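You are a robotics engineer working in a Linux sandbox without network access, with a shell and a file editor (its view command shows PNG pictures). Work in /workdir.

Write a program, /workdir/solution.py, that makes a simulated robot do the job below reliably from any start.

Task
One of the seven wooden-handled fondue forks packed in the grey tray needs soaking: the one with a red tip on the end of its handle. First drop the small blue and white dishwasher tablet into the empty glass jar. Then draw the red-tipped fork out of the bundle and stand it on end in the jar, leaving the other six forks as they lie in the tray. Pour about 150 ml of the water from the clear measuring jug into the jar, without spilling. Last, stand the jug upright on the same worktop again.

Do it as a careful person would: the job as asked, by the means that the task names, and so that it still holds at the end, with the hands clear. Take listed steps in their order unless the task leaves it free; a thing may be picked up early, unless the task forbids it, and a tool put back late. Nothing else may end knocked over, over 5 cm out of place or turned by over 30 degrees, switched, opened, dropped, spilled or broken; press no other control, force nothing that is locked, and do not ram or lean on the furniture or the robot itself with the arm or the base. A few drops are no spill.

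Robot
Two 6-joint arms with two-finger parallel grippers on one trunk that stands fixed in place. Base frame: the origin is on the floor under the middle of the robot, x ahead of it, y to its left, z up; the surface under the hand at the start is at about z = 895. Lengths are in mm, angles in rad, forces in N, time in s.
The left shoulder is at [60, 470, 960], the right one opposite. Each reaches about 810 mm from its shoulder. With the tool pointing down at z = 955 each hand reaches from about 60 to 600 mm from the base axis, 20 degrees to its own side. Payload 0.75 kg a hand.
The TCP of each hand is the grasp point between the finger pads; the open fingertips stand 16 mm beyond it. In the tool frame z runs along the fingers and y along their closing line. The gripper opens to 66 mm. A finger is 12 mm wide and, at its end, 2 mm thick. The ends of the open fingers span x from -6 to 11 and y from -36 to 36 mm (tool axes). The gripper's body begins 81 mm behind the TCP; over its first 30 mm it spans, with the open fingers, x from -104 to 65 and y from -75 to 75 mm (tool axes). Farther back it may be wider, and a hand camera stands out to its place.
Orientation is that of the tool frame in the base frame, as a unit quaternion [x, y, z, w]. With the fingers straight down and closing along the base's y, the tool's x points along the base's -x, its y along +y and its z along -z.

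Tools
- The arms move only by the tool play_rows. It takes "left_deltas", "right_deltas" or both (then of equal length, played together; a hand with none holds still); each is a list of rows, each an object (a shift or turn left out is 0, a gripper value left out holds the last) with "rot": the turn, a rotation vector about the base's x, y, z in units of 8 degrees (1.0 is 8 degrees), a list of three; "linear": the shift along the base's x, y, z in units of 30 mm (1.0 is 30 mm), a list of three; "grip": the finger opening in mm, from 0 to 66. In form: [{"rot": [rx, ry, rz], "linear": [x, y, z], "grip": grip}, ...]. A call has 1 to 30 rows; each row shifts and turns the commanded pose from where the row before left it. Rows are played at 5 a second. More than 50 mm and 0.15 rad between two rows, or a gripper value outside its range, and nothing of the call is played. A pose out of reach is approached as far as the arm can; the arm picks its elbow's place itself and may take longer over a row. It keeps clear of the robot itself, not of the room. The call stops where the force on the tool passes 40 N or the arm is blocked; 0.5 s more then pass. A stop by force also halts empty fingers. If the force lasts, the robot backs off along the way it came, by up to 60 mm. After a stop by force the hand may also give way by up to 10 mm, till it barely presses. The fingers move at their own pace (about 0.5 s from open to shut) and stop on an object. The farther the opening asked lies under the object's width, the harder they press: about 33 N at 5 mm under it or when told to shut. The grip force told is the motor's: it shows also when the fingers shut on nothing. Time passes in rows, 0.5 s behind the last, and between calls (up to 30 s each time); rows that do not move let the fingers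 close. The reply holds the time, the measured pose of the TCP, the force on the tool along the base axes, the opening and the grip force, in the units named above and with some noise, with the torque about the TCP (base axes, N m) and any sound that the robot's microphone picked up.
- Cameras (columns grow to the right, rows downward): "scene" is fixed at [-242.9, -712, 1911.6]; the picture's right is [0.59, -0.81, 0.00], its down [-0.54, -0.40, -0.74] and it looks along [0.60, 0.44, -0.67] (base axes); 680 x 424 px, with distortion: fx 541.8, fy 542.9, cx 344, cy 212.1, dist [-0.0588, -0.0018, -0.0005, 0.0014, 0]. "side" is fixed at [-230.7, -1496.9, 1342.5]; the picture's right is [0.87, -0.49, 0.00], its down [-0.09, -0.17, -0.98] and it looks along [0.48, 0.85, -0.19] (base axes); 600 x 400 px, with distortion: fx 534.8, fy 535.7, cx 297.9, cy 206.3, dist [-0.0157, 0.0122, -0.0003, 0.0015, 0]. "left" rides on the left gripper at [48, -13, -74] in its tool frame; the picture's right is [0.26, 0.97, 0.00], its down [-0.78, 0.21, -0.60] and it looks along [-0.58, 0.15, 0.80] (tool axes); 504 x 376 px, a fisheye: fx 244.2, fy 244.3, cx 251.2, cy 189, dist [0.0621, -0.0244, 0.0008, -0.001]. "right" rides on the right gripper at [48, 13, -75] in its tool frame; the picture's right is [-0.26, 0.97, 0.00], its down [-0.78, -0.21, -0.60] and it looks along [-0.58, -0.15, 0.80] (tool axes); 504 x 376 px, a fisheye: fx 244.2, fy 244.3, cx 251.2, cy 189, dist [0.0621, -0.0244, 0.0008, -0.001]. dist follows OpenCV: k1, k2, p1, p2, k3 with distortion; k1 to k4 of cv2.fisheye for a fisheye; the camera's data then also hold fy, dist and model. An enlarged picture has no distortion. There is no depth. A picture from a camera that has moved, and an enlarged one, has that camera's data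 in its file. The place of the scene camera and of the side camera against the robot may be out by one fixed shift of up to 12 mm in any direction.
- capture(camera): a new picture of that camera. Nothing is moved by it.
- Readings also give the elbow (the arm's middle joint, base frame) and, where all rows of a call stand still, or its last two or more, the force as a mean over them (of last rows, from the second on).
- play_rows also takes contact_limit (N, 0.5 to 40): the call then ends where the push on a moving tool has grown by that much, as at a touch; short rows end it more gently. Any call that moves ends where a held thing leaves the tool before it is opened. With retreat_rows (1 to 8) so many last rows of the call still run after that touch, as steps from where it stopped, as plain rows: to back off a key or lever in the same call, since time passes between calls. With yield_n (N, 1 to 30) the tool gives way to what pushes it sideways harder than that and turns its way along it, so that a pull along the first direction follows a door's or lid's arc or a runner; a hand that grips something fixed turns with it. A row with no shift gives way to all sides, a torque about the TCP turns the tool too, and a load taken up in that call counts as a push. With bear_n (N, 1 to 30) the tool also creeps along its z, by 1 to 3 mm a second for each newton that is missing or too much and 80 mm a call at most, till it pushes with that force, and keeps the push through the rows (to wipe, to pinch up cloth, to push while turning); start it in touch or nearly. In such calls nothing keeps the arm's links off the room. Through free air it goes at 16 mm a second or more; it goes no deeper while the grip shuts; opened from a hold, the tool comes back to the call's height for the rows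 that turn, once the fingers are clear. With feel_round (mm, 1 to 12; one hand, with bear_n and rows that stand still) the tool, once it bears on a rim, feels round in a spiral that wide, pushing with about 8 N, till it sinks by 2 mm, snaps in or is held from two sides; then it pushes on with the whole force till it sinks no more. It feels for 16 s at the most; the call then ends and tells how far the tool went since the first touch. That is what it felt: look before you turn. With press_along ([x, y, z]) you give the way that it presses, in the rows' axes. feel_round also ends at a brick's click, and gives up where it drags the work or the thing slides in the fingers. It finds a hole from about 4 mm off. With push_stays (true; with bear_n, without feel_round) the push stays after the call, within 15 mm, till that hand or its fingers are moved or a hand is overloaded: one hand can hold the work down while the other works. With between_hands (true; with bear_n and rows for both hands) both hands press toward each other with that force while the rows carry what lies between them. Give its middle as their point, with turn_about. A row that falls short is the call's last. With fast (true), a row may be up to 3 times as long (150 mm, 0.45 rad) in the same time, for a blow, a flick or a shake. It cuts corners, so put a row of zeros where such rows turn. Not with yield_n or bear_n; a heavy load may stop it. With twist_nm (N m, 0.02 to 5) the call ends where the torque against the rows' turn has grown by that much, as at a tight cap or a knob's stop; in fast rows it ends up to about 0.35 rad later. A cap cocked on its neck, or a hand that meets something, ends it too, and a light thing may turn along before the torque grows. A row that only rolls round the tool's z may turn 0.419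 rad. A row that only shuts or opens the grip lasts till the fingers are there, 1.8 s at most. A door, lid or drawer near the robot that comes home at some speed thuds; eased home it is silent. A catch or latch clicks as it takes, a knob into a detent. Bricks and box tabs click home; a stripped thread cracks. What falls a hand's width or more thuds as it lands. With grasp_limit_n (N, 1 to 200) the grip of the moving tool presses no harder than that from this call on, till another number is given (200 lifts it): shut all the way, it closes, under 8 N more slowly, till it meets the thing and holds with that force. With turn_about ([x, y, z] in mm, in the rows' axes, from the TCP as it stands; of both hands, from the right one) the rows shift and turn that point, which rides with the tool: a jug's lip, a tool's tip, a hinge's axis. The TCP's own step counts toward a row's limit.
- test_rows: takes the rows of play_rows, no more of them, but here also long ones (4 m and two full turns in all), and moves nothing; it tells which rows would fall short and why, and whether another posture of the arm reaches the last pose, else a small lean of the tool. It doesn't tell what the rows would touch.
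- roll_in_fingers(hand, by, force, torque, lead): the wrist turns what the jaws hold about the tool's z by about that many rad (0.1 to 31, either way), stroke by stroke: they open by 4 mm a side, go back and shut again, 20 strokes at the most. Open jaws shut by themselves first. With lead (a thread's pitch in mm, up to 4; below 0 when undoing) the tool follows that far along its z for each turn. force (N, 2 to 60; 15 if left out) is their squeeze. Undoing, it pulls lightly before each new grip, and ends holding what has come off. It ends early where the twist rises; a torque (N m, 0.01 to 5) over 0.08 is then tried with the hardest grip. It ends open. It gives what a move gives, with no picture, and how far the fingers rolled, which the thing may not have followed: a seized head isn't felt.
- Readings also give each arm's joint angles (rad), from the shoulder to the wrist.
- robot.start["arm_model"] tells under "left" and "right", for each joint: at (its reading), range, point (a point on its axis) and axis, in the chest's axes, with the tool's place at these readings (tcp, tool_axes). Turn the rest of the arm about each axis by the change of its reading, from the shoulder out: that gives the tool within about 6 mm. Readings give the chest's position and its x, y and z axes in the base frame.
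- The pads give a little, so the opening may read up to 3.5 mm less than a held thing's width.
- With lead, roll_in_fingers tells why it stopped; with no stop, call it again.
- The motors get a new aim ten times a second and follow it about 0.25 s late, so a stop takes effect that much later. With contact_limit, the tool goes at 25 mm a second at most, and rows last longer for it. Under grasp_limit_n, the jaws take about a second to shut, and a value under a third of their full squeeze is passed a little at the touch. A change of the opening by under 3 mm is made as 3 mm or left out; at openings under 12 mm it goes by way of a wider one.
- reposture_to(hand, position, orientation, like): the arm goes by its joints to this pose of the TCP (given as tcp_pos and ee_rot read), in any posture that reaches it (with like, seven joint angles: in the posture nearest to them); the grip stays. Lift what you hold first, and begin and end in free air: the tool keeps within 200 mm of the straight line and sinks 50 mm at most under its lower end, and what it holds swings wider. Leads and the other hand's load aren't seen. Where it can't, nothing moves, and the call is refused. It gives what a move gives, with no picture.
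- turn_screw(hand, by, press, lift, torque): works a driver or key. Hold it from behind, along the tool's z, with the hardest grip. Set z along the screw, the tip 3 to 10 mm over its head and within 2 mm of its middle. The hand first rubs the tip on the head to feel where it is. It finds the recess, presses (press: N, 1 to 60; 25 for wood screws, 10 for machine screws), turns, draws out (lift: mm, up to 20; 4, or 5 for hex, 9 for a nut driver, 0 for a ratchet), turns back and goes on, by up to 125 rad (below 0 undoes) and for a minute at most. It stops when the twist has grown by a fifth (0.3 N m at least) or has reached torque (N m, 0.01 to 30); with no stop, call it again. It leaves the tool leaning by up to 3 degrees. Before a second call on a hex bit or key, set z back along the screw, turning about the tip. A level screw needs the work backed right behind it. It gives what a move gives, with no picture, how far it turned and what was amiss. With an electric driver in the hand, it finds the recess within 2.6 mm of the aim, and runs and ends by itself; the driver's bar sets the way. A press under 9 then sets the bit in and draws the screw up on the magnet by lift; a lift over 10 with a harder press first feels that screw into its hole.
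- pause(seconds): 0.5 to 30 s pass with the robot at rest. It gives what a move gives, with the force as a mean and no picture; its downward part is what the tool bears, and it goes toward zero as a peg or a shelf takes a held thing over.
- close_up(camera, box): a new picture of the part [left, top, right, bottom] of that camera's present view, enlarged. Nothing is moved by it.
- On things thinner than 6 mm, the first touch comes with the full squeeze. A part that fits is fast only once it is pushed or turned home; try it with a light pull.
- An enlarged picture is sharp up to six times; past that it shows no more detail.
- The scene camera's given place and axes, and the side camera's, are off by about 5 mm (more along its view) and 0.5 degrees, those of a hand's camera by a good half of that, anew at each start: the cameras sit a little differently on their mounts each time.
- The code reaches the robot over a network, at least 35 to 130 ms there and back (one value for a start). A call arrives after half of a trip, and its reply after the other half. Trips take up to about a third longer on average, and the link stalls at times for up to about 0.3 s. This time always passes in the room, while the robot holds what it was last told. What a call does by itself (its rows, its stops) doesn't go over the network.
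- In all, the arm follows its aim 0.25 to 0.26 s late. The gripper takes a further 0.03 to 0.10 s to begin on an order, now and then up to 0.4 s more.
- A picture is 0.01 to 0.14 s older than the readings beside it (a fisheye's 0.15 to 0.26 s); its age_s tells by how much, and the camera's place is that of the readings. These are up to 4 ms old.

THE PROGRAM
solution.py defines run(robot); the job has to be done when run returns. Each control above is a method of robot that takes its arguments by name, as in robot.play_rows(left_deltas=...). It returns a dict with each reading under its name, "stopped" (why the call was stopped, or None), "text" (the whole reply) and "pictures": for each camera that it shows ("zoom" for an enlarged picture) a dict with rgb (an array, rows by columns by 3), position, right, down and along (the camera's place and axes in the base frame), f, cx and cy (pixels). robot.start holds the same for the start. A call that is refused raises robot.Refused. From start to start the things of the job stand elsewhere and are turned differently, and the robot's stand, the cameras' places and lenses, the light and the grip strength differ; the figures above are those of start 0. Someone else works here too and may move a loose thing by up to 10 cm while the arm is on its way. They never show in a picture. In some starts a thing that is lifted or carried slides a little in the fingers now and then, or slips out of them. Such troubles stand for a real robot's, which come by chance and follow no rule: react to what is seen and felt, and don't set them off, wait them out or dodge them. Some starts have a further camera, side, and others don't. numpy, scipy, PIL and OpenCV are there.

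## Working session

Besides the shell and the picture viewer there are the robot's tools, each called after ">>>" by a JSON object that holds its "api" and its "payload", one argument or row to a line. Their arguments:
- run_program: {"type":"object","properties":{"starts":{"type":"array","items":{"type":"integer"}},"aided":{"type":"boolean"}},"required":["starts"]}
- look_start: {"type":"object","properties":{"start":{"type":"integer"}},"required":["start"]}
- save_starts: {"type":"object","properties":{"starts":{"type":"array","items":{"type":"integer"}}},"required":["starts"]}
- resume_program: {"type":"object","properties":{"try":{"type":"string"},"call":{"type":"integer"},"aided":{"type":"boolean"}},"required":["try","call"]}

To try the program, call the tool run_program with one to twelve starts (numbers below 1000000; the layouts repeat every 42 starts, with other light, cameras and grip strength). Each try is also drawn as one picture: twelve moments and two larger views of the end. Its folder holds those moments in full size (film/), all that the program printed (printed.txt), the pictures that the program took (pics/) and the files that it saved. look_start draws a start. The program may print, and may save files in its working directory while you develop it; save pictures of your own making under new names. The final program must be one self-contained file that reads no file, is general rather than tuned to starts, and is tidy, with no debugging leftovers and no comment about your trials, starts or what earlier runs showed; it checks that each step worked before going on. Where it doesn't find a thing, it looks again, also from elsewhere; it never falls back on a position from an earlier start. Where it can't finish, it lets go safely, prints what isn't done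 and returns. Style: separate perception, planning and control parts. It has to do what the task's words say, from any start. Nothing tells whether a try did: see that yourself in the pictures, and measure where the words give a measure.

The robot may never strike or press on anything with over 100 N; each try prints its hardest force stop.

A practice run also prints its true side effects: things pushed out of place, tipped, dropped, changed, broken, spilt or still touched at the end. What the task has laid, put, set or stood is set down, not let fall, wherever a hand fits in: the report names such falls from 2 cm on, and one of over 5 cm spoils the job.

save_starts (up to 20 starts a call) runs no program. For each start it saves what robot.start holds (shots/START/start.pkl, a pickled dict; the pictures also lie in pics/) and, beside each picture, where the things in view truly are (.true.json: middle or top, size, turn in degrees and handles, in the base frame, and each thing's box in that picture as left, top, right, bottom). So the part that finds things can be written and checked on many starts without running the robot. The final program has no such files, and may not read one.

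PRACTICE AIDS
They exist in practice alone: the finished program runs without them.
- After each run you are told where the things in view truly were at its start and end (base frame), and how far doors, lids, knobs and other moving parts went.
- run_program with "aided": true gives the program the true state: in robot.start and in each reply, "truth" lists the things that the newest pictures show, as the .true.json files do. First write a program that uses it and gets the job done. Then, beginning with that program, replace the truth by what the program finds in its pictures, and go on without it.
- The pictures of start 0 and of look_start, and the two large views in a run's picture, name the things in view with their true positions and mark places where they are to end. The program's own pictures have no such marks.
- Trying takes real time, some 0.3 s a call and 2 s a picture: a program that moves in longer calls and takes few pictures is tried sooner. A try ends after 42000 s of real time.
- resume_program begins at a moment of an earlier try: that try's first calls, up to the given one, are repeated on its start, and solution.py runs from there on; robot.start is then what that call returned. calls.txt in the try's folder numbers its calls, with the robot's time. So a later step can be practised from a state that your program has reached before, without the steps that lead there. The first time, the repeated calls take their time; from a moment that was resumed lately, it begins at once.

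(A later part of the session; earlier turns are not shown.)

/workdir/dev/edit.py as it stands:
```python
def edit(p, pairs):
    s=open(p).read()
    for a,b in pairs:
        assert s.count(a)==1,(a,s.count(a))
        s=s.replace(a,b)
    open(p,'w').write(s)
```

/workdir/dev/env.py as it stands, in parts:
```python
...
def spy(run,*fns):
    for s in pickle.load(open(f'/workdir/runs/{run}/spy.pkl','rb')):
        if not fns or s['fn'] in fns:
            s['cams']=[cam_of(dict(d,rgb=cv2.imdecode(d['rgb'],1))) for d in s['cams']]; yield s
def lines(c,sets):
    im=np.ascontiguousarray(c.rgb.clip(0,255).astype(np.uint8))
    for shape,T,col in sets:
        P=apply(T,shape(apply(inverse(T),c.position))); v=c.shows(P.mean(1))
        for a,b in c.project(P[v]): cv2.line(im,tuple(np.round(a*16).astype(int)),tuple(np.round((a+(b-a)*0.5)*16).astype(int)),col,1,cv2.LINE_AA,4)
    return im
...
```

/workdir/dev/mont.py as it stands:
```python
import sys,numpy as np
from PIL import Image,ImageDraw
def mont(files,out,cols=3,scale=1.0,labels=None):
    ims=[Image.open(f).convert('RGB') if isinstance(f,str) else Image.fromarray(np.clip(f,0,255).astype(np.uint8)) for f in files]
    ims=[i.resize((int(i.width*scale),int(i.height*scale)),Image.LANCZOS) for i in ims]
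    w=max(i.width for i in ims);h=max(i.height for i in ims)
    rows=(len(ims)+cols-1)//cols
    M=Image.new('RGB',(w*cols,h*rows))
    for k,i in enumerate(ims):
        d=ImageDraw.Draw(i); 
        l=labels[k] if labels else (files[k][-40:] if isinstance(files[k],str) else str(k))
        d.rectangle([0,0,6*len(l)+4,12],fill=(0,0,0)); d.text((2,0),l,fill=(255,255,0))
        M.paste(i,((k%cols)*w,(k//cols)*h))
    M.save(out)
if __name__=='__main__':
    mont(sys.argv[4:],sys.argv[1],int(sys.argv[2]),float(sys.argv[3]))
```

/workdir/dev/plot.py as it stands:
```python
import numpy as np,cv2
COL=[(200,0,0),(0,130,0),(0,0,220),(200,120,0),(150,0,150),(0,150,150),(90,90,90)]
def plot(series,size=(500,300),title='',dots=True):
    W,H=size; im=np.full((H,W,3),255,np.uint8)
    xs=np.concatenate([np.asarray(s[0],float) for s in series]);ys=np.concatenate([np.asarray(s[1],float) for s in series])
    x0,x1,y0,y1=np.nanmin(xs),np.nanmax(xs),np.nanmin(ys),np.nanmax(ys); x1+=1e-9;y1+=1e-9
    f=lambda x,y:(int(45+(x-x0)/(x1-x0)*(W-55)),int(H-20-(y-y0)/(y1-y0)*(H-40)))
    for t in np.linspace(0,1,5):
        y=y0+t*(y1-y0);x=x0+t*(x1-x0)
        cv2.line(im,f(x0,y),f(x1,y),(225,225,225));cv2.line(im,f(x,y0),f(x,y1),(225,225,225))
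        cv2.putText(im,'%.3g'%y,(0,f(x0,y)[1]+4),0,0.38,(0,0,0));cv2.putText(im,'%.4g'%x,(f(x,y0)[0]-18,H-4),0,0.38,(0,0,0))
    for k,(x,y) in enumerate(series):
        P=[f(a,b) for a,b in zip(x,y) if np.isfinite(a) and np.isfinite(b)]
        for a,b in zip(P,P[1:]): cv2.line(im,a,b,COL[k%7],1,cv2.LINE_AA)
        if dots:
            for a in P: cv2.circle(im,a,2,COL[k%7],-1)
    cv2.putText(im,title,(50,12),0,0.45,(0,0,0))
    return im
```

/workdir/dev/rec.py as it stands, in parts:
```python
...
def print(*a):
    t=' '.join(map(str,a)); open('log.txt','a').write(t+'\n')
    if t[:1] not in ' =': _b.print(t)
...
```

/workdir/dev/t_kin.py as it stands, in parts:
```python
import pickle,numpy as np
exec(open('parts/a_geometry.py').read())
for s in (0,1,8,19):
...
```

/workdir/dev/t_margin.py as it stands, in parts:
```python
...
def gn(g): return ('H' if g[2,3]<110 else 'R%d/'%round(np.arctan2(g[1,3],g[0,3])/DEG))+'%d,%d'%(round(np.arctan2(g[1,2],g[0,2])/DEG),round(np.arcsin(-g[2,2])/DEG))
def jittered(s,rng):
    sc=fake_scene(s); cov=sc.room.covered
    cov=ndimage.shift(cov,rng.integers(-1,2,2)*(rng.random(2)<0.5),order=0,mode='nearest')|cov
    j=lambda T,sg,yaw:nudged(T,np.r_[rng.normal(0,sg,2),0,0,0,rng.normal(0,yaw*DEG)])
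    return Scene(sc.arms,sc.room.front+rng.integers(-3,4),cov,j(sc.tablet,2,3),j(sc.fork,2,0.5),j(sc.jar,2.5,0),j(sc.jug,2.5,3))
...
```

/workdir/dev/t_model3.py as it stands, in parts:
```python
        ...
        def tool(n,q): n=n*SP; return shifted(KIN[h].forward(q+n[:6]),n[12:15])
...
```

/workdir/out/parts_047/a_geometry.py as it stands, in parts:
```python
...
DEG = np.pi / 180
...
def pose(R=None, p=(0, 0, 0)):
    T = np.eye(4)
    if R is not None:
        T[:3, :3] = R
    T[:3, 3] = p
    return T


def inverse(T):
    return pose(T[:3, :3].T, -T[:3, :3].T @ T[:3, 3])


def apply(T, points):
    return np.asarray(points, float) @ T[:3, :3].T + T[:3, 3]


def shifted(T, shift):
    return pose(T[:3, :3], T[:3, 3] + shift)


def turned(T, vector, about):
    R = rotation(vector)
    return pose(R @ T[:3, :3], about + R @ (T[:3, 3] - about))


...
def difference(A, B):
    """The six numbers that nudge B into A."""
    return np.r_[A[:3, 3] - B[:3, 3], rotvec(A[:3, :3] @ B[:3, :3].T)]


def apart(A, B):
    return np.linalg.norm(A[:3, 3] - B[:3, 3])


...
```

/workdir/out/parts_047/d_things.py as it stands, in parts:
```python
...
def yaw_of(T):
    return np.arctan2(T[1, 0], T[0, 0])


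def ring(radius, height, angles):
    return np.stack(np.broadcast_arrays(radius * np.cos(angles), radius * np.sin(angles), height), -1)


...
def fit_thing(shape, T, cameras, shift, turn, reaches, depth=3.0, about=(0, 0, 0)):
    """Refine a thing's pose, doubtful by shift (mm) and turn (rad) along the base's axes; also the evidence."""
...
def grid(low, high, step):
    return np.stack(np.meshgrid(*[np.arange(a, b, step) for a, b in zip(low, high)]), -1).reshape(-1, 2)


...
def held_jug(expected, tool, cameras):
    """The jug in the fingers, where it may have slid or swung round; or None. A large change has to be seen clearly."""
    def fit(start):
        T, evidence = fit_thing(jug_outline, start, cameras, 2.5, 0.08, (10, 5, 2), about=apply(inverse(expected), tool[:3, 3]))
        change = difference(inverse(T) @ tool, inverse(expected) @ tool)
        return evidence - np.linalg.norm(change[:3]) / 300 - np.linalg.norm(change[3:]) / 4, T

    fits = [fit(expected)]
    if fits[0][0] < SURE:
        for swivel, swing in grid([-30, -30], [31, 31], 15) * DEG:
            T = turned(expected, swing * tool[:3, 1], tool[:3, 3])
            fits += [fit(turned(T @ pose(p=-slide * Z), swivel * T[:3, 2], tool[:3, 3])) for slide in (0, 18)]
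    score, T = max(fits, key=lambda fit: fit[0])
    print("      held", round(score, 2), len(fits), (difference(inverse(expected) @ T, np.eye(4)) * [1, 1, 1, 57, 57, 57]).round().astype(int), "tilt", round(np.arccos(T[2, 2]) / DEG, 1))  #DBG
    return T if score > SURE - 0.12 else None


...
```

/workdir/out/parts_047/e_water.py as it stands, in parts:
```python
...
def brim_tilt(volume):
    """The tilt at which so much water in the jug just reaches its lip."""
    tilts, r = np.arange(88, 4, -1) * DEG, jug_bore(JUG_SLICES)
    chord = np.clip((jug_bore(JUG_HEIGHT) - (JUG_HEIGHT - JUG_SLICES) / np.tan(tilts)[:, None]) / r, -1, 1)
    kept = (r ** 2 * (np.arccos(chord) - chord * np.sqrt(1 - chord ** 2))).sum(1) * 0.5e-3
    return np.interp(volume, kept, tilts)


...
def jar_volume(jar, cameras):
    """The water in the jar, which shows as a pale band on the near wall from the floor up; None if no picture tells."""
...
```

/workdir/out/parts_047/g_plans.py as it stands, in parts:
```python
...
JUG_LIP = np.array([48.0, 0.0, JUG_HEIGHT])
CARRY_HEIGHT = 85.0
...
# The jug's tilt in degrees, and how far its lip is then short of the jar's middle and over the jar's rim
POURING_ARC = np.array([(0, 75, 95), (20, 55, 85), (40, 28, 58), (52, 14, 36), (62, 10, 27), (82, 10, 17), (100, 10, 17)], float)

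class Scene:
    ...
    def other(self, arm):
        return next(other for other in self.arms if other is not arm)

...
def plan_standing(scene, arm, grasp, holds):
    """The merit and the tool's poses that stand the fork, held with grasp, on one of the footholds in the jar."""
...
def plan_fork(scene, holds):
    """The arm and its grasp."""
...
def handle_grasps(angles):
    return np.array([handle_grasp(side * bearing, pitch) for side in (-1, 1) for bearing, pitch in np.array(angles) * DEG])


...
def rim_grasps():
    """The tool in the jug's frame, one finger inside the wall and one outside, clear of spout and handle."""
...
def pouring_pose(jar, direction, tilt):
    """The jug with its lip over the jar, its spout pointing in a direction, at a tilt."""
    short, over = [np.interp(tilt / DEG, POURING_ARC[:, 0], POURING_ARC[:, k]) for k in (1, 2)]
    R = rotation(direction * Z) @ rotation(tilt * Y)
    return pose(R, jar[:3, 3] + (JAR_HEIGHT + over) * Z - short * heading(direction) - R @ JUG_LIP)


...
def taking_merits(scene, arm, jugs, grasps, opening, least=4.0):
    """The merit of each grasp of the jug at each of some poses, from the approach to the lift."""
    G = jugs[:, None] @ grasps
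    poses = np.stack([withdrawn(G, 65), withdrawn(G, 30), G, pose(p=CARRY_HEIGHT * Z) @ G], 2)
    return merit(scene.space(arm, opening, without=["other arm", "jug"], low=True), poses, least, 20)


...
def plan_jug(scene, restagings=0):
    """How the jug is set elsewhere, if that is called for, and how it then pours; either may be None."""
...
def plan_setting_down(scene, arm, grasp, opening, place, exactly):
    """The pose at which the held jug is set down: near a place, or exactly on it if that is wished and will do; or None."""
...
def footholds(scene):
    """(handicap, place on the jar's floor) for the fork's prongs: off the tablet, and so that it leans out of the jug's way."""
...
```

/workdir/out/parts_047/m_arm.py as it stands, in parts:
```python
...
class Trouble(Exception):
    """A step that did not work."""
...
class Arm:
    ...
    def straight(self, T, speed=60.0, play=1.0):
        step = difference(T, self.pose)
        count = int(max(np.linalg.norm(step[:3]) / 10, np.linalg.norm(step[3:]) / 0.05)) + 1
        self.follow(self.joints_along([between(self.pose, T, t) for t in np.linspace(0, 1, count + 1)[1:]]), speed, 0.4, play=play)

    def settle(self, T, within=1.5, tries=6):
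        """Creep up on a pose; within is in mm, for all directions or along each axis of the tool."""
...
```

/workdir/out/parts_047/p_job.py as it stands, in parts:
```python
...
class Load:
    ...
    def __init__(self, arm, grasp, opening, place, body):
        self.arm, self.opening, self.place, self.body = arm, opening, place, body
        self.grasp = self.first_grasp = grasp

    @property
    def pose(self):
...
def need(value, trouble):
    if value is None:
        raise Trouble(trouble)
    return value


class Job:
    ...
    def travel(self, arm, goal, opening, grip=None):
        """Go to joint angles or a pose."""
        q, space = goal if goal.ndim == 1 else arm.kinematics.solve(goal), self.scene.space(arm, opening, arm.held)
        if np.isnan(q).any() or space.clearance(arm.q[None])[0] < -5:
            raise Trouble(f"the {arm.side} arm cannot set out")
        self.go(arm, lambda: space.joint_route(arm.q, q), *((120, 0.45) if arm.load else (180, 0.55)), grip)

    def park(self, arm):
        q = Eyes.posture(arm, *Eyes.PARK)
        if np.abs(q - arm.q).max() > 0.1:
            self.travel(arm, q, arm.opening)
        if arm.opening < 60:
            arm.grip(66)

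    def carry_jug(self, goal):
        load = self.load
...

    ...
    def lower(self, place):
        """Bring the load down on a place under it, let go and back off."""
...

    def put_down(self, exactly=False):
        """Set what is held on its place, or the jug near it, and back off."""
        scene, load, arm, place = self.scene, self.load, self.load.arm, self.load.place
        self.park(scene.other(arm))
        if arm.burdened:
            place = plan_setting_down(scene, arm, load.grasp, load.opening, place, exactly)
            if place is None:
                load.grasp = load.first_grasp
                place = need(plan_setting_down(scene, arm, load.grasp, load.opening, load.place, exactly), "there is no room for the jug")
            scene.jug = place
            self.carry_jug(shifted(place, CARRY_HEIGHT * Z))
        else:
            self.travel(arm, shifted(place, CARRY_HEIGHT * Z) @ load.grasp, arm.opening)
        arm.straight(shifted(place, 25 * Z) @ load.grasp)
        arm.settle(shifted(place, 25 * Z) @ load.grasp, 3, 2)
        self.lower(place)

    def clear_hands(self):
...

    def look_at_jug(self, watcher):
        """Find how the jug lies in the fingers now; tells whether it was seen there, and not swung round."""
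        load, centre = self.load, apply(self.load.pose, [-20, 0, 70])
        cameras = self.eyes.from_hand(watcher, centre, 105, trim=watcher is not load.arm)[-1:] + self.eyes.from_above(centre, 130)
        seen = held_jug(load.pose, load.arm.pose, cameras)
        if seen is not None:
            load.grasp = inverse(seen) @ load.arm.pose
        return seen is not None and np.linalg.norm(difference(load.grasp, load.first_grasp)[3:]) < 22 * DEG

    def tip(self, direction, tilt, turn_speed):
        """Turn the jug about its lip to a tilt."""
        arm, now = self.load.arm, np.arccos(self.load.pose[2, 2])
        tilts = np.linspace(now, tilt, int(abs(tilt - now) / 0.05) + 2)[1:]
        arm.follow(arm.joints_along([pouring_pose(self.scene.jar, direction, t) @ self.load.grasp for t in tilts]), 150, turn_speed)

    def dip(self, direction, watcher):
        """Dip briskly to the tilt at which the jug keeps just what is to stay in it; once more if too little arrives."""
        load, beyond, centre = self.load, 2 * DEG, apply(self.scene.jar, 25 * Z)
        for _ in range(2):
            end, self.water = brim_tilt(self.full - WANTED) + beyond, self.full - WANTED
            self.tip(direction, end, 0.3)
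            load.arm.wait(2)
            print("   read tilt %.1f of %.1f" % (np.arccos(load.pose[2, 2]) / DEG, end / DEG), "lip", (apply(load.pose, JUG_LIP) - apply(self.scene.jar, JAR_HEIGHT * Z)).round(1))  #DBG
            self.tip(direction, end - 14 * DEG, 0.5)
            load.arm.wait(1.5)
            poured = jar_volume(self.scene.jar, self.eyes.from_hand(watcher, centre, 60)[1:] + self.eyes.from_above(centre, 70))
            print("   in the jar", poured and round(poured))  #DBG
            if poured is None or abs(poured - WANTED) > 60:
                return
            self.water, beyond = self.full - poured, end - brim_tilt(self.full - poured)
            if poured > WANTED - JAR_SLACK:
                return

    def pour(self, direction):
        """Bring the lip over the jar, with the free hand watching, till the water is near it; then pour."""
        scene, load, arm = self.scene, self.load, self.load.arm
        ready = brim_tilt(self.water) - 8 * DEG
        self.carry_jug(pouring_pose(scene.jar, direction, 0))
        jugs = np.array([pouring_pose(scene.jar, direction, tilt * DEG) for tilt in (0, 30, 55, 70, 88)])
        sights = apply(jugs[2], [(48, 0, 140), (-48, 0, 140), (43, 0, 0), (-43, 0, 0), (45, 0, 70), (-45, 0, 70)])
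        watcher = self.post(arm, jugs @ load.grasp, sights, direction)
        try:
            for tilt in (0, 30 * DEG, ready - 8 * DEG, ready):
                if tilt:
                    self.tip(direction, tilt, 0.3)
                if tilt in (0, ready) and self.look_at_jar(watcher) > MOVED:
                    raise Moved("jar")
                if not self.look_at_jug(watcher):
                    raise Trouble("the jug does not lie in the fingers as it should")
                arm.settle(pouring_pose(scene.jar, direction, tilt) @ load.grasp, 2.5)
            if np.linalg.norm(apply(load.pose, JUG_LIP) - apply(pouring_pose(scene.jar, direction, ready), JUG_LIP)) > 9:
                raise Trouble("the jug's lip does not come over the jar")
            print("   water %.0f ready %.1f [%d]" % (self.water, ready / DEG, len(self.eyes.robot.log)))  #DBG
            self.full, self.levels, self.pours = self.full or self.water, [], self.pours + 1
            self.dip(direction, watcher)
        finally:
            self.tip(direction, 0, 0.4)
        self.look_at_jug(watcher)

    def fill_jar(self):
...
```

```bash
cd /workdir; export OMP_NUM_THREADS=1; cat > dev/t_held.py <<'E'
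exec(open('/workdir/dev/env.py').read())
import PIL.Image,time
S=list(spy('047_start1090','held_jug')); s=S[-1]; exp,tool=s['args']; print(len(s['cams']),exp[:3,3])
def search(expected,tool,cameras,grid_):
    out=[]
    for swivel,swing,slide in grid_:
        T=turned(expected,swing*DEG*tool[:3,1],tool[:3,3]); T=turned(T@pose(p=-slide*Z),swivel*DEG*T[:3,2],tool[:3,3])
        F,e=fit_thing(jug_outline,T,cameras,2.5,0.08,(10,5,2),about=apply(inverse(expected),tool[:3,3]))
        out.append((e,swivel,swing,slide,F))
    return sorted(out,key=lambda o:-o[0])
t=time.time()
R=search(exp,tool,s['cams'],[(a,b,c) for a in range(-60,61,15) for b in range(-60,61,15) for c in (0,18)]); print(time.time()-t)
for r in R[:6]: print(np.round(r[:4],2),(difference(inverse(exp)@r[4],np.eye(4))*[1,1,1,57,57,57]).round())
ims=[PIL.Image.fromarray(lines(c,[(jug_outline,exp,(255,0,0)),(jug_outline,R[0][4],(0,255,0))])).resize((900,int(900*c.size[1]/c.size[0]))) for c in s['cams']]
m=PIL.Image.new('RGB',(900*len(ims),900))
for k,i in enumerate(ims): m.paste(i,(900*k,0))
m.save('/tmp/m.png')
E
python3 dev/t_held.py
```

```text
2 [412.1  -48.77 968.72]
6.217964172363281
[  1.47 -60.    45.    18.  ] [-27.  20. -32.  44.  19. -47.]
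[  1.43 -45.    45.    18.  ] [-27.  20. -32.  44.  18. -47.]
[  1.33 -60.    60.     0.  ] [-20.  36. -11.  57.  17. -40.]
[  1.27 -60.    60.    18.  ] [-29.  27. -32.  50.  23. -50.]
[  1.17 -60.    30.    18.  ] [-30.   7. -35.  36.  17. -48.]
[  1.14 -45.    45.     0.  ] [-23.  30. -12.  50.  18. -41.]
```

View /tmp/m.png

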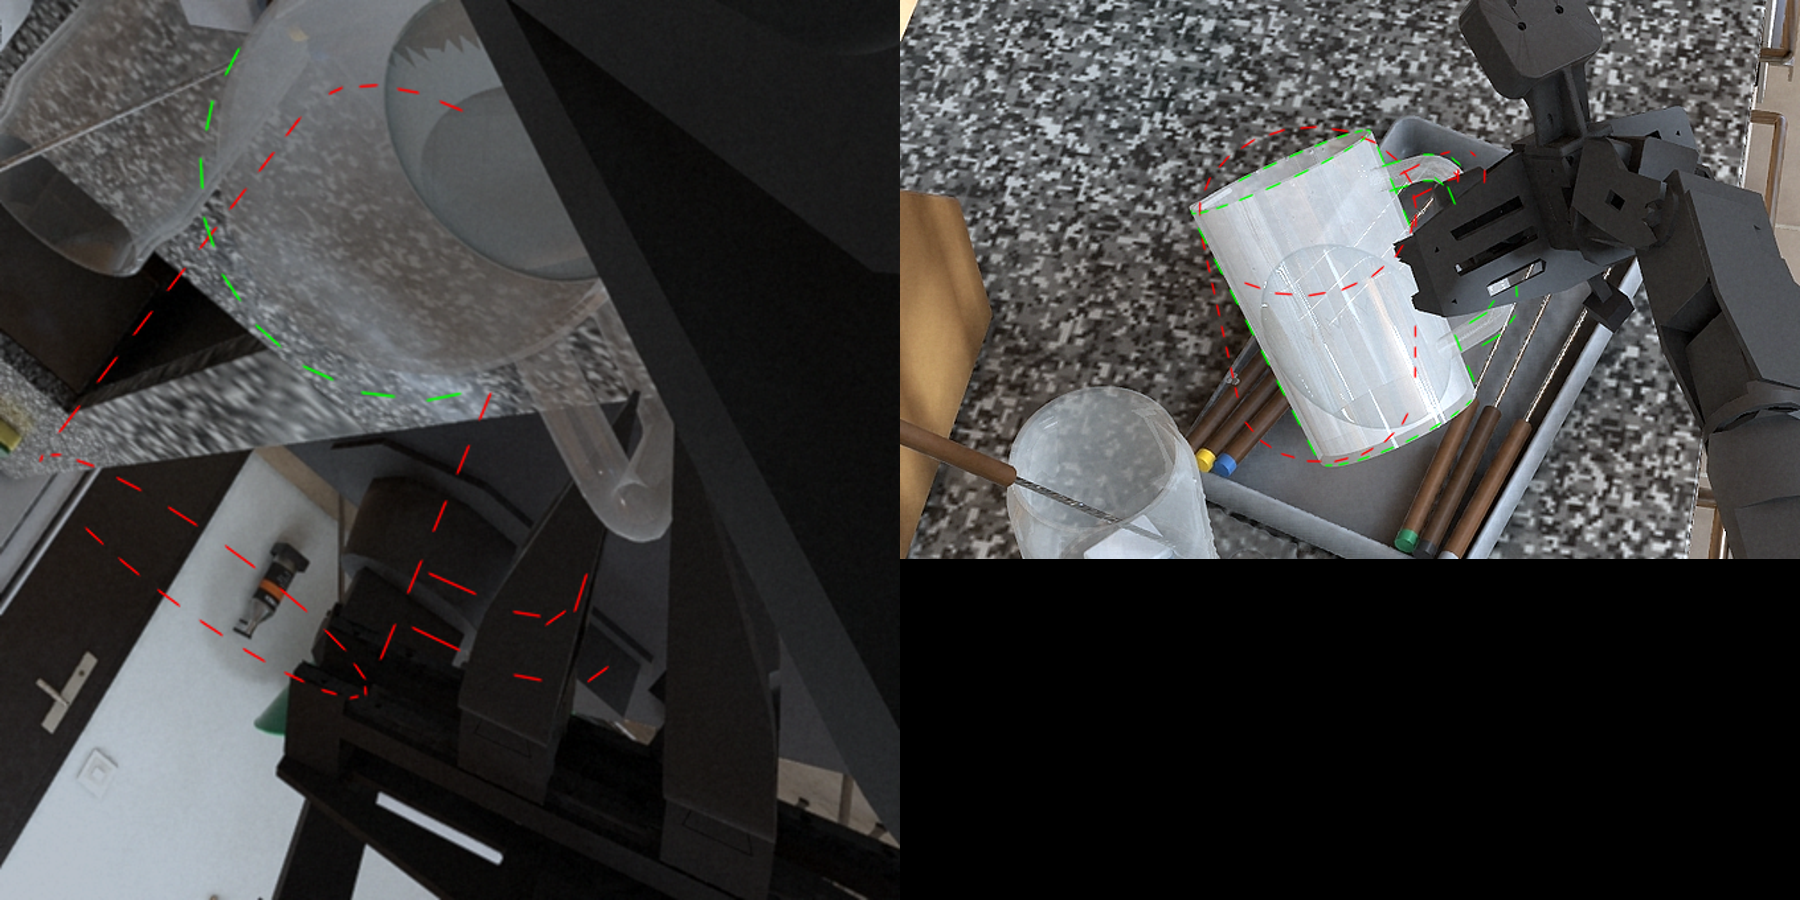

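```bash
cd /workdir; for r in runs/03[9]* runs/04[0-27]*; do echo -n "$(basename $r): "; grep -E "^      held [0-9]|put down" $r/log.txt | sed -E 's/ +held //; s/ tilt [0-9.]+//; s/\[ */[/; s/  +/ /g; s/ put down \[.*\]/PD/' | awk '{ if ($1=="PD") printf "PD%s | ", $2; else { m=0; s=$0; gsub(/[][]/," ",s); n=split(s,a," "); for(i=3;i<=n;i++){v=a[i]<0?-a[i]:a[i]; if(v>m)m=v}; printf "%s/%d%s ", $1, m, ($2>1?"*":"") } }'; echo; done
```

```text
039_start1064: 1.43/6 PD0.0 | 1.21/3 1.34/7 1.15/8 1.28/6 1.33/1 1.35/2 PD1.4 | 
039_start1066: 0.91/4* 1.32/3 1.41/2 1.41/1 1.39/1 1.31/3 PD0.4 | 
039_start1067: 0.93/6* 1.22/3 1.19/3 1.2/1 1.22/1 1.25/2 PD0.2 | 
039_start1069: 0.89/15* PD0.8 | 
039_start1070: 1.28/11 PD0.1 | 0.92/7* 1.32/3 1.27/2 1.23/1 1.19/1 1.41/2 PD0.1 | 
039_start1152: 1.19/3 PD3.6 | 1.24/6 1.4/1 1.39/2 1.18/2 1.16/3 1.32/5 PD8.7 | 
040_start1071: 0.67/17* PD1.3 | 1.25/7 1.33/4 1.49/3 1.45/1 1.42/1 1.35/1 PD0.7 | 
040_start1072: 0.95/11* PD0.5 | 1.12/3 1.34/6 1.25/2 1.25/1 1.15/3 1.33/3 PD0.0 | 
040_start1073: 1.14/6 PD0.4 | 1.24/3 1.59/4 1.63/1 1.47/1 1.47/1 1.51/1 PD2.5 | 
040_start1074: 1.09/3 1.41/6 1.24/3 1.19/1 1.18/2 1.38/2 PD0.6 | 
040_start1075: 
040_start1153: 1.42/9 PD-0.6 | 1.27/4 1.49/2 1.3/2 1.27/1 1.22/2 1.39/4 PD0.2 | 
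041_start1076: 0.99/6 1.36/6 1.34/2 1.33/1 1.3/2 1.4/2 PD-0.5 | 
041_start1077: 1.17/2 PD0.6 | 1.07/2 1.22/6 1.3/3 1.22/1 1.28/1 1.26/2 PD0.8 | 
041_start1078: 1.06/8 PD0.2 | 1.2/4 1.25/4 1.24/3 1.1/2 1.17/4 1.14/5 PD0.3 | 
041_start1079: 
041_start1080: 1.28/3 1.41/5 1.4/4 1.3/3 1.2/1 1.44/5 PD5.9 | 
041_start1081: 1.19/4 PD0.2 | 1.21/3 1.35/11 1.17/5 1.12/3 1.11/4 1.35/6 PD2.9 | 
042_start1082: 1.19/20* 
042_start1083: 1.36/7 PD0.6 | 1.14/4 1.2/3 1.16/14 1.17/12 1.19/1 1.23/3 PD-0.2 | 
042_start1084: 0.79/11* PD1.7 | 1.26/9 1.19/8 1.18/3 1.16/2 1.19/0 1.24/2 PD-0.6 | 
042_start1085: 1.17/3 PD5.3 | 1.21/8 1.42/3 1.32/4 1.18/2 1.11/2 1.46/5 PD0.4 | 
042_start1159: 1.11/13* PD-0.4 | 1.08/3 1.22/3 1.2/1 1.15/1 1.19/2 1.24/2 PD0.7 | 
042_start1163: 1.15/4 PD1.8 | 1.04/2 1.22/3 1.2/16 1.22/16 1.21/5 1.44/2 PD0.6 | 
047_start1086: 1.28/3 PD0.8 | 1.21/6 1.3/3 1.4/5 1.29/1 1.27/1 1.4/2 PD0.8 | 
047_start1087: 1.15/3 PD2.8 | 1.4/2 1.38/3 1.25/3 1.18/2 1.18/2 1.38/4 PD3.3 | 
047_start1088: 1.28/3 PD12.4 | 1.21/7 1.28/2 1.38/2 1.32/1 1.25/0 1.3/8 PD6.1 | 
047_start1089: 1.25/5 1.47/3 1.41/2 1.37/1 1.41/1 1.47/2 PD0.8 | 
047_start1090: 1.32/2 PD14.4 | 1.18/5 0.65/29* PD-0.3 | 
047_start1166: 1.39/6 PD1.7 | 1.24/3 1.41/7 1.39/7 1.29/1 1.33/2 1.38/3 PD1.6 | 
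```

```bash
cd /workdir; export OMP_NUM_THREADS=1; cat >> dev/t_held.py <<'E'
for r in R[:3]:
    T=r[4]; print('tcp in jug',apply(inverse(T),tool[:3,3]),'was',apply(inverse(exp),tool[:3,3]),'foot low',apply(T,ring(43,0,np.linspace(0,6.3,30)))[:,2].min()-TOP,'tilt',np.arccos(T[2,2])/DEG, T[:3,3])
E
python3 dev/t_held.py | tail -3; cat dev/calls.py | head -20; python3 dev/calls.py 047_start1090 276 298 | cut -c1-230; ls runs/047_start1090/pics | grep png | awk -F_ '$1>=300 && $1<=335' | tr '\n' ' '
```

```text
tcp in jug [-81.3   -3.3   91.87] was [-85.19  -4.66  73.21] foot low 10.226384548984583 tilt 47.262849073701084 [378.73 -53.06 936.65]
tcp in jug [-81.36  -2.69  91.96] was [-85.19  -4.66  73.21] foot low 10.168461958723015 tilt 47.2054903109083 [378.91 -53.05 936.59]
tcp in jug [-76.85  -1.52  84.34] was [-85.19  -4.66  73.21] foot low 25.89975892945006 tilt 58.59570090639763 [372.56 -37.36 957.55]
exec(open('/workdir/dev/env.py').read())
log=load_rec(sys.argv[1]); a,b=int(sys.argv[2]),int(sys.argv[3])
for i,(n,k,r) in enumerate(log):
    if a<=i<=b:
        h=[x for x in('left','right') if x+'_deltas' in k]
        if h:
            h=h[0]; d=30*np.sum([row.get('linear',[0,0,0]) for row in k[h+'_deltas']],0)
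            print(i,'%.1f'%r['time'],h[0],len(k[h+'_deltas']),'cmd',d.round(1),'tcp',r[h+'_tcp_pos'],'F',r[h+'_force'],'g',r[h+'_grip_width'],r[h+'_grip_force'],r['stopped'] or '',[l for l in r['text'].split('\n') if 'sound' in l.lower() or 'hear' in l.lower()] or '')
        else: print(i,n,k.get('camera',''))
276 503.9 l 2 cmd [ 5.2  2.  -0.3] tcp [374.4, 120.8, 979.4] F [3.3, -17.4, -1.0] g 29.8 0.1  
277 504.8 l 2 cmd [  2.2  -0.9 -11.4] tcp [375.8, 121.9, 979.8] F [-5.0, 9.7, -0.6] g 29.8 0.1  
278 506.0 l 2 cmd [0 0 0] tcp [376.0, 122.6, 980.0] F [-5.3, 13.8, 0.2] g 10.2 32.9  
279 508.1 l 8 cmd [-1.7  2.5 42.9] tcp [375.9, 124.6, 1001.3] F [0.8, -1.2, -12.0] g 8.8 33.3  
280 510.7 l 10 cmd [-5.4  2.1 62.9] tcp [373.8, 124.6, 1065.7] F [2.2, 0.0, -12.1] g 8.8 32.9  
281 pause 
282 capture left
283 close_up left
284 close_up scene
285 517.2 l 23 cmd [  -9.2 -243.3  -39.2] tcp [360.7, -114.4, 1039.1] F [-9.4, 22.9, -4.8] g 8.0 33.7  
286 521.7 r 19 cmd [253.1 116.4  -9.2] tcp [419.4, -576.2, 1158.4] F [-11.9, 3.8, -9.7] g 66.0 0.0  
287 526.0 r 19 cmd [ 79.8 354.1 -49.2] tcp [502.4, -223.5, 1107.7] F [-11.2, -4.1, -5.6] g 66.0 0.0  
288 pause 
289 capture right
290 close_up right
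291 close_up scene
292 pause 
293 capture right
294 close_up right
295 close_up scene
296 531.9 l 2 cmd [-6.7  5.5 38.1] tcp [357.9, -115.2, 1043.4] F [4.2, -9.4, -8.8] g 8.0 33.3  
297 pause 
298 pause 
300_left.png 301_zoom.png 302_zoom.png 308_left.png 309_zoom.png 310_zoom.png 320_left.png 321_zoom.png 322_zoom.png 327_right.png 328_zoom.png 329_zoom.png 331_right.png 332_zoom.png 333_zoom.png 
```

```bash
cd /workdir; export OMP_NUM_THREADS=1; grep -n "CARRY_HEIGHT" parts/*.py | cut -c1-170; cat dev/edit.py; cat parts/h_posts.py parts/e_water.py
```

```text
parts/g_plans.py:11:CARRY_HEIGHT = 85.0
parts/g_plans.py:163:                        merit(scene.space(arm, FORK_OPENING, without=["other arm"]), shifted(poses[-1], CARRY_HEIGHT * Z)[None]))
parts/g_plans.py:235:    poses = np.stack([withdrawn(G, 65), withdrawn(G, 30), G, pose(p=CARRY_HEIGHT * Z) @ G], 2)
parts/g_plans.py:295:        lifted, ready = shifted(scene.jug, CARRY_HEIGHT * Z), pouring_pose(scene.jar, pour.direction, 0)
parts/g_plans.py:324:        if carrying_route(scene, plan.arm, plan.grasp, *[shifted(T, CARRY_HEIGHT * Z) for T in (scene.jug, plan.place)]) is not None:
parts/g_plans.py:353:        if carrying_route(scene, arm, grasp, arm.pose @ inverse(grasp), shifted(jugs[k], CARRY_HEIGHT * Z)) is not None:
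parts/p_job.py:88:        for height, speed in ((22, 30), (CARRY_HEIGHT, 60)):
parts/p_job.py:127:            self.carry_jug(shifted(place, CARRY_HEIGHT * Z))
parts/p_job.py:129:            self.travel(arm, shifted(place, CARRY_HEIGHT * Z) @ load.grasp, arm.opening)
def edit(p, pairs):
    s=open(p).read()
    for a,b in pairs:
        assert s.count(a)==1,(a,s.count(a))
        s=s.replace(a,b)
    open(p,'w').write(s)


# ======================================================================================
# Planning: from where the free hand watches the other one at the jar
# ======================================================================================


def eye_poses(centre):
    """Poses of a camera that looks at a place, and a handicap for each."""
    bearing, elevation, distance, roll, nod = [axis.ravel() for axis in np.meshgrid(
        np.arange(0, 360, 15) * DEG, np.array([18, 28, 38, 50]) * DEG, [240, 310, 390, 480, 600],
        np.array([0, 40, -40, 180, 140, -140]) * DEG, np.array([0, 15, 28]) * DEG)]
    about = Kinematics.about
    facing = about(2, bearing) @ about(1, -elevation) @ np.column_stack([Y, -Z, -X])
    T = np.tile(np.eye(4), (len(bearing), 1, 1))
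    T[:, :3, :3], T[:, :3, 3] = facing @ about(2, roll) @ about(0, -nod), centre - distance[:, None] * facing[..., 2]
    return T, np.abs(distance - 280) / 300 + np.abs(elevation - 30 * DEG) * 1.5


def past_the_fingers(mount, rays):
    """Which rays from a hand's camera, in the tool's axes, lie in its picture and miss its open fingers."""
    x, y, z = np.moveaxis(rays, -1, 0)
    right, down, along = np.moveaxis(rays @ mount[:3, :3], -1, 0)
    framed = (np.abs(np.arctan2(down, along)) < 0.68) & (np.abs(np.arctan2(right, along)) < 0.9)
    return framed & ((x > -0.42 * z) | (np.abs(mount[1, 3] - 59 * y / np.minimum(x, -1e-3)) < 29))


def plan_post(scene, worker, poses, sights, across=None):
    """Joint angles at which the other hand sees the jar and further sights, clear of the worker at all its poses.

    With across, a direction, it rather looks at right angles to that. None if there is no such place.
    """
    arm, centre = scene.other(worker), apply(scene.jar, 80 * Z)
    path = np.vstack([worker.q, worker.joints_along(poses)])
    eyes, handicaps = eye_poses(centre)
    tools = eyes @ inverse(arm.mount)
    q = arm.kinematics.solve(tools)
    points = np.concatenate([apply(scene.jar, ring(40, z, np.arange(6) * np.pi / 3)) for z in (5, 40, JAR_HEIGHT)] + [sights])
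    in_view = past_the_fingers(arm.mount, unit(points - eyes[:, None, :3, 3]) @ tools[:, :3, :3])
    scores = np.where(ease(arm.kinematics, q) > 0.1, 0.5 * ease(arm.kinematics, q) + 4 * in_view.mean(1) - handicaps, -np.inf)
    if across is not None:
        scores -= np.abs(unit(eyes[:, :3, 3] - centre) @ heading(across))
    space = scene.space(arm, 66, without=["other arm"])
    space.bodies = np.concatenate([space.bodies, Figure(worker, 44, worker.held).whole(path)])
    clutter = scene.room.covered_near(centre, 200)
    standing_jug = NO_BALLS if worker.burdened else placed(scene.jug, JUG_BALLS)
    screens = np.concatenate([Figure(worker, worker.opening).whole(path[[0, -1]]), clutter, standing_jug])
    choices = []
    for batch in np.array_split(np.argsort(-scores)[:np.isfinite(scores).sum()], 20):
        for k, clear in zip(batch, space.clearance(q[batch])):
            if clear > 35:
                hidden = in_view[k] & ~unhidden(eyes[k, :3, 3], points, screens)
                choices.append((scores[k] - 4 * hidden.mean() + min(clear, 70) / 140, q[k]))
        if len(choices) > 250:
            break
    return (best(choices) or [None])[0]


# ======================================================================================
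# Perception: the water. Levels are heights over a vessel's foot, volumes are in ml.
# ======================================================================================

JUG_SLICES = np.arange(4.25, JUG_HEIGHT, 0.5)  # the heights of thin layers of the jug's inside


def jug_bore(height):
    return 39 + 5 * np.asarray(height) / JUG_HEIGHT


def jug_volume(level):
    return np.interp(level, JUG_SLICES + 0.25, np.cumsum(np.pi * jug_bore(JUG_SLICES) ** 2 * 0.5e-3))


def brim_tilt(volume):
    """The tilt at which so much water in the jug just reaches its lip."""
    tilts, r = np.arange(88, 4, -1) * DEG, jug_bore(JUG_SLICES)
    chord = np.clip((jug_bore(JUG_HEIGHT) - (JUG_HEIGHT - JUG_SLICES) / np.tan(tilts)[:, None]) / r, -1, 1)
    kept = (r ** 2 * (np.arccos(chord) - chord * np.sqrt(1 - chord ** 2))).sum(1) * 0.5e-3
    return np.interp(volume, kept, tilts)


def wall_picture(camera, vessel, bore, heights, half):
    """The near inside wall of a vessel, unrolled: brightness by height and bearing."""
    eye = apply(inverse(vessel), camera.position)
    angles = np.arctan2(eye[1], eye[0]) + np.linspace(-half, half, 101)
    pixels = camera.project(apply(vessel, ring(bore(heights)[:, None], heights[:, None], angles)))
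    return np.log(sample(camera.rgb, pixels).mean(-1) + 10)


def jug_levels(jug, cameras):
    """The level in the standing jug, where its wall turns darker upward, from each picture that shows it."""
    heights, levels = np.arange(10, 125, 0.5), []
    for camera in cameras:
        if not camera.sees(camera.project(apply(jug, jug_body_outline(apply(inverse(jug), camera.position))))).all():
            continue
        T, evidence = fit_thing(jug_body_outline, jug, [camera], (1, 1, 0), 0, (3, 2))
        wall = wall_picture(camera, T, jug_bore, heights, 50 * DEG)
        step = np.median(-ndimage.gaussian_filter1d(wall, 2, axis=0, order=1), 1)
        if evidence > SURE and step.max() > 0.008:
            def surface(numbers, _):
                return apply(T, strokes(ring(jug_bore(numbers[0]), numbers[0], np.linspace(0, 2 * np.pi, 37))))
            levels.append(fit_outline(surface, [camera], [heights[np.argmax(step)]], [2], (2, 1.5), 2.0)[0][0])
    print("      levels", np.round(levels, 1).tolist())  #DBG
    return levels


def jar_volume(jar, cameras):
    """The water in the jar, which shows as a pale band on the near wall from the floor up; None if no picture tells."""
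    heights, bands = np.arange(-8, 60, 0.25), []
    for camera in cameras:
        if camera.shows(apply(jar, facing_arc(apply(inverse(jar), camera.position), JAR_BORE, 20, 45 * DEG).mean(1))).all():
            wall = wall_picture(camera, jar, lambda h: np.full_like(h, JAR_BORE), heights, 45 * DEG)
            step = np.median(ndimage.gaussian_filter1d(wall, 3, axis=0, order=1), 1)
            rise = step * (heights < 11)
            edges = np.flatnonzero((rise == ndimage.maximum_filter1d(rise, 13)) & (rise >= 0.4 * rise.max()))
            floor, level = edges[-1], np.argmin(step * (heights > 15))  # the lower edge, if there are two, is the jar's foot
            bands.append((min(step[floor], -step[level]), heights[level] - heights[floor]))
    print("      bands", np.round(bands, 3).tolist())  #DBG
    contrast, depth = max(bands, default=(0, 0))
    return (np.pi * JAR_BORE ** 2 * depth - TABLET_SIZE.prod()) / 1000 if contrast > 0.008 else None
```

```bash
cd /workdir; export OMP_NUM_THREADS=1; grep -n "def apart" -A4 parts/a_geometry.py; cat > /tmp/ed.py <<'E'
import sys; sys.path.insert(0,'/workdir/dev')
from edit import edit
edit('parts/a_geometry.py',[("def apart(", '''def askew(A, B):
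    """The angle between two poses."""
    return np.linalg.norm(difference(A, B)[3:])


def apart(''')])
edit('parts/d_things.py',[
("grid([-30, -30], [31, 31], 15) * DEG","grid([-60, -60], [61, 61], 15) * DEG"),
])
edit('parts/g_plans.py',[
("CARRY_HEIGHT = 85.0\n","LIFT, JUG_LIFT = 85.0, 120.0  # the jug's leaves room for it to slide and swing in the fingers\n"),
("(0, 75, 95), (20, 55, 85)","(0, 75, 135), (20, 55, 105)"),
("shifted(poses[-1], CARRY_HEIGHT * Z)","shifted(poses[-1], LIFT * Z)"),
("pose(p=CARRY_HEIGHT * Z)","pose(p=JUG_LIFT * Z)"),
("shifted(scene.jug, CARRY_HEIGHT * Z)","shifted(scene.jug, JUG_LIFT * Z)"),
("shifted(T, CARRY_HEIGHT * Z)","shifted(T, JUG_LIFT * Z)"),
("shifted(jugs[k], CARRY_HEIGHT * Z)","shifted(jugs[k], JUG_LIFT * Z)"),
])
edit('parts/p_job.py',[
("""        self.grasp = self.first_grasp = grasp
""","""        self.grasp = self.first_grasp = grasp
        self.lift = JUG_LIFT if body is JUG_BALLS else LIFT
"""),
("(CARRY_HEIGHT, 60)","(load.lift, 60)"),
('''    def put_down(self, exactly=False):
        """Set what is held on its place, or the jug near it, and back off."""
        scene, load, arm, place = self.scene, self.load, self.load.arm, self.load.place
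        self.park(scene.other(arm))
        if arm.burdened:
            place = plan_setting_down(scene, arm, load.grasp, load.opening, place, exactly)
            if place is None:
                load.grasp = load.first_grasp
                place = need(plan_setting_down(scene, arm, load.grasp, load.opening, load.place, exactly), "there is no room for the jug")
            scene.jug = place
            self.carry_jug(shifted(place, CARRY_HEIGHT * Z))
        else:
            self.travel(arm, shifted(place, CARRY_HEIGHT * Z) @ load.grasp, arm.opening)
        arm.straight(shifted(place, 25 * Z) @ load.grasp)
        arm.settle(shifted(place, 25 * Z) @ load.grasp, 3, 2)
        self.lower(place)
''','''    def bring_jug_back(self, exactly):
        """Carry the jug to over a free place near its own; returns that place."""
        scene, load = self.scene, self.load
        for load.grasp in (load.grasp, load.first_grasp):
            place = plan_setting_down(scene, load.arm, load.grasp, load.opening, load.place, exactly)
            if place is not None:
                scene.jug = place
                self.carry_jug(shifted(place, JUG_LIFT * Z))
                return place
        raise Trouble("there is no room for the jug")

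    def put_down(self, exactly=False):
        """Set what is held on its place, or the jug near it, and back off."""
        load, arm, place = self.load, self.load.arm, self.load.place
        self.park(self.scene.other(arm))
        if arm.burdened:
            place, grasp = self.bring_jug_back(exactly), self.jug_in_fingers(arm)
            if grasp is not None and askew(grasp, load.grasp) > 15 * DEG:
                load.grasp = grasp
                place = self.bring_jug_back(exactly)
        else:
            self.travel(arm, shifted(place, LIFT * Z) @ load.grasp, arm.opening)
        near = shifted(place, 0.3 * load.lift * Z) @ load.grasp
        arm.straight(near)
        arm.settle(near, 3, 2)
        self.lower(place)
'''),
('''    def look_at_jug(self, watcher):
        """Find how the jug lies in the fingers now; tells whether it was seen there, and not swung round."""
''','''    def jug_in_fingers(self, watcher):
        """The grasp in which the jug is now seen to be held; or None."""
'''),
('''        if seen is not None:
            load.grasp = inverse(seen) @ load.arm.pose
        return seen is not None and np.linalg.norm(difference(load.grasp, load.first_grasp)[3:]) < 22 * DEG

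    def tip(self, direction, tilt, turn_speed):
''','''        return None if seen is None else inverse(seen) @ load.arm.pose

    def look_at_jug(self, watcher):
        grasp = self.jug_in_fingers(watcher)
        self.load.grasp = self.load.grasp if grasp is None else grasp

    def tip(self, jar, direction, tilt, turn_speed):
'''),
("pouring_pose(self.scene.jar, direction, t) @ self.load.grasp","pouring_pose(jar, direction, t) @ self.load.grasp"),
("""        load, beyond, centre = self.load, 2 * DEG, apply(self.scene.jar, 25 * Z)
""","""        load, jar, beyond, centre = self.load, self.scene.jar, 2 * DEG, apply(self.scene.jar, 25 * Z)
"""),
("self.tip(direction, end, 0.3)","self.tip(jar, direction, end, 0.3)"),
("self.tip(direction, end - 14 * DEG, 0.5)","self.tip(jar, direction, end - 14 * DEG, 0.5)"),
("poured = jar_volume(self.scene.jar,","poured = jar_volume(jar,"),
('''        scene, load, arm = self.scene, self.load, self.load.arm
        ready = brim_tilt(self.water) - 8 * DEG
        self.carry_jug(pouring_pose(scene.jar, direction, 0))
        jugs = np.array([pouring_pose(scene.jar, direction, tilt * DEG) for tilt in (0, 30, 55, 70, 88)])
''','''        jar, load, arm = self.scene.jar, self.load, self.load.arm
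        ready = brim_tilt(self.water) - 8 * DEG
        self.carry_jug(pouring_pose(jar, direction, 0))
        jugs = np.array([pouring_pose(jar, direction, tilt * DEG) for tilt in (0, 30, 55, 70, 88)])
'''),
('''                    self.tip(direction, tilt, 0.3)
''','''                    self.tip(jar, direction, tilt, 0.3)
'''),
('''                if not self.look_at_jug(watcher):
                    raise Trouble("the jug does not lie in the fingers as it should")
                arm.settle(pouring_pose(scene.jar, direction, tilt) @ load.grasp, 2.5)
            if np.linalg.norm(apply(load.pose, JUG_LIP) - apply(pouring_pose(scene.jar, direction, ready), JUG_LIP)) > 9:
''','''                jar, grasp = self.scene.jar, self.jug_in_fingers(watcher)
                if grasp is None or askew(grasp, load.first_grasp) > 22 * DEG:
                    raise Trouble("the jug does not lie in the fingers as it should")
                load.grasp = grasp
                arm.settle(pouring_pose(jar, direction, tilt) @ grasp, 2.5)
            if np.linalg.norm(apply(load.pose, JUG_LIP) - apply(pouring_pose(jar, direction, ready), JUG_LIP)) > 9:
'''),
('''            self.tip(direction, 0, 0.4)
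        self.look_at_jug(watcher)
''','''            self.tip(jar, direction, 0, 0.4)
            self.look_at_jug(watcher)
'''),
])
E
python3 /tmp/ed.py; grep -n "CARRY_HEIGHT" parts/*.py; (N=2 python3 dev/t_margin.py $(seq 0 20) > /tmp/ma.txt 2>&1 &) ; N=2 timeout 570 python3 dev/t_margin.py $(seq 21 41) > /tmp/mb.txt 2>&1; cat /tmp/ma.txt /tmp/mb.txt
```

```text
74:def apart(A, B):
75-    return np.linalg.norm(A[:3, 3] - B[:3, 3])
76-
77-
78-def between(A, B, t):
0 [-30] rR97/180,50>rH90,20 4.5 | [150] rR97/180,50>rH-100,20 4.5 16s
1 [120] rR-122/155,50>rH-100,20 5.6 | [-30] NOPOUR 16s
2 [0] rR97/180,50>rH90,20 5.8 | [30] rR97/180,50>rH90,30 5.9 29s
3 [120] rH90,40>rH-100,20 5.3 | [90] rH90,40>rH-100,20 5.4 20s
4 [-60] rH-100,20>lH80,30 3.9 | [-30] rH-100,20>lH80,30 3.9 15s
5 [0] rH90,30 5.9 | [0] rH90,30 5.9 14s
6 [120] rH90,40>rH-100,20 5.7 | [0] rH90,40 5.3 14s
7 [-30] rR72/155,50>lH90,20 5.7 | [-120] rR72/155,50>lH90,20 5.7 20s
8 [-90] lH-100,30>lH80,20 5.6 | [60] lH-100,30>lH-90,40 5.1 11s
9 [30] rH100,30>lH-80,40 5.4 | [30] rH90,40>lH-80,40 5.4 19s
10 [120] rH-100,30 5.3 | [120] rH-100,30 5.1 38s
11 [-90] rH100,30>lH90,20 5.8 | [-90] rH100,30>lH90,30 5.9 19s
12 [30] rH90,20 5.9 | [-90] rH90,40 5.2 14s
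13 [-120] rH100,20>lH90,20 5.5 | [-120] rH100,20>lH90,20 5.7 15s
14 [120] rR-147/130,50>rH-100,20 5.7 | [120] rH100,30>rH-90,20 4.7 21s
15 [-90] rH100,30>lH100,20 5.7 | [-60] rH100,30>lH90,20 5.6 11s
16 [0] rH-80,40>rH100,20 5.2 | [0] rH-75,35>rH100,20 5.2 16s
17 [90] rH-90,40 5.8 | [90] rH-90,40 5.8 14s
18 [30] rH75,35>rH75,35>rH90,40>lH-90,40 5.8 | [-90] rH80,20>lH90,20 5.8 17s
19 [-90] NOPOUR | [-60] rR-47/-130,50>lH80,30 4.2 14s
20 [0] rR47/130,50>rH100,30 5.7 | [0] rR47/130,50>rH90,20 5.9 26s
21 [-120] rR72/155,50>lH90,40 5.1 | [-120] rR72/155,50>lH100,20 5.5 18s
22 [-60] rH100,30>lH90,20 5.8 | [-120] rH100,30>lH90,20 5.3 20s
23 [30] rH68,40>rH90,20 5.9 | [0] rH80,40 4.5 22s
24 [-90] lH80,40 5.7 | [-90] lH80,40 5.5 16s
25 [-30] rH-68,40>rH90,40 5.8 | [-30] rR59/-25,70>rH90,20 5.7 16s
26 [0] rH80,30 5.3 | [-30] rH80,30 5.4 13s
27 [-60] rH100,20>lH90,20 5.9 | [-90] rH80,20>lH80,30 5.6 17s
28 [-90] rR-122/155,50>lH80,30 4.9 | [-60] lH100,30>lH90,20 5.9 17s
29 [0] lH-75,35>lH-90,40 5.0 | [0] lH-80,30>lH-90,40 4.9 11s
30 [-30] rH80,20 4.6 | [-30] rH80,20 4.5 18s
31 [-90] rH90,20>lH80,20 5.6 | [-60] rH90,20>lH90,20 5.9 16s
32 [0] rR-122/155,50>rH100,20 4.8 | [0] rR-122/155,50>rH100,20 4.6 19s
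33 [-30] rH-90,40>rH80,20 4.7 | [90] rH-80,40>lH-90,40 5.2 23s
34 [0] rR-47/-130,50>rH100,20 5.7 | [0] rR-47/-130,50>rH100,20 5.7 19s
35 [90] rH-80,30>lH-80,40 5.3 | [60] rH-80,40>rH100,20 3.2 21s
36 [150] rH-90,20 3.8 | [0] rH-90,40>rH90,20 4.0 19s
37 [30] rH75,35>lH-90,40 4.8 | [-90] lH-68,40>lH90,20 5.9 12s
38 [150] rH-100,20 4.1 | [150] rH-100,20 4.3 39s
39 [30] rH90,20 5.9 | [0] rH90,20 5.9 13s
40 [120] rH-100,20 5.0 | [-30] rH-90,30>rH100,30 5.5 30s
41 [0] rH-68,40>lH-90,40 5.8 | [30] rH-90,40>lH-90,40 5.3 22s
```

```bash
cd /workdir; export OMP_NUM_THREADS=1; cat > /tmp/t.py <<'E'
src=open('/workdir/dev/t_margin.py').read().split('for s in (map')[0]; exec(src)
for s,nn in ((1,1),(19,0)):
    rng=np.random.default_rng(s)
    for n in range(nn+1):
        sc=jittered(s,rng); sc.tablet_in_jar=np.r_[rng.uniform(-14,14,2),0]
        if n<nn: rng.normal(0,3,2); rng.normal(0,4)
    holds=footholds(sc); p=plan_fork(sc,holds); poses=plan_standing(sc,*p,holds)[1]; sc.fork_in_jar=inverse(sc.jar)@poses[3]@inverse(p[1])
    print(s,sc.jar[:2,3],sc.jug[:2,3],yaw_of(sc.jug)/DEG,sc.room.front)
    for JUG_LIFT in (85,100,120):
        r,p=plan_jug(sc,0); print(JUG_LIFT,r and (r.arm.side,gn(r.grasp)),p and p.worth)
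        for arm in sc.arms:
            for G,o in ((handle_grasps(CARRYING_HOLDS),30),(rim_grasps(),30)):
                t=taking_merits(sc,arm,sc.jug[None],G,o)[0]; print('   ',arm.side,[(gn(G[k]),round(t[k],2)) for k in np.flatnonzero(np.isfinite(t))])
E
python3 /tmp/t.py
```

```text
1 [504.29  18.22] [ 630.07 -235.13] -116.01080988287121 278.0
85 ('right', 'R-122/155,50') 5.610836713669375
    right []
    right [('R47/130,50', np.float64(1.48)), ('R-97/-180,50', np.float64(1.34)), ('R-122/155,50', np.float64(1.54)), ('R-147/130,50', np.float64(1.14))]
    left []
    left []
100 ('right', 'R-122/155,50') 5.610836713669375
    right []
    right [('R47/130,50', np.float64(1.3)), ('R-97/-180,50', np.float64(1.14)), ('R-122/155,50', np.float64(1.36))]
    left []
    left []
120 None None
    right []
    right []
    left []
    left []
19 [388.08 230.32] [486.03 -19.26] -159.5941201926407 233.0
85 ('right', 'R-72/-155,50') 5.71124249158431
    right []
    right [('R97/180,50', np.float64(1.47)), ('R122/-155,50', np.float64(1.3)), ('R-47/-130,50', np.float64(1.48)), ('R-72/-155,50', np.float64(1.25))]
    left []
    left []
100 ('right', 'R97/180,50') 4.823613370156533
    right []
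    right [('R97/180,50', np.float64(1.28)), ('R122/-155,50', np.float64(1.09)), ('R-47/-130,50', np.float64(1.3))]
    left []
    left []
120 None None
    right []
    right []
    left []
    left []
```

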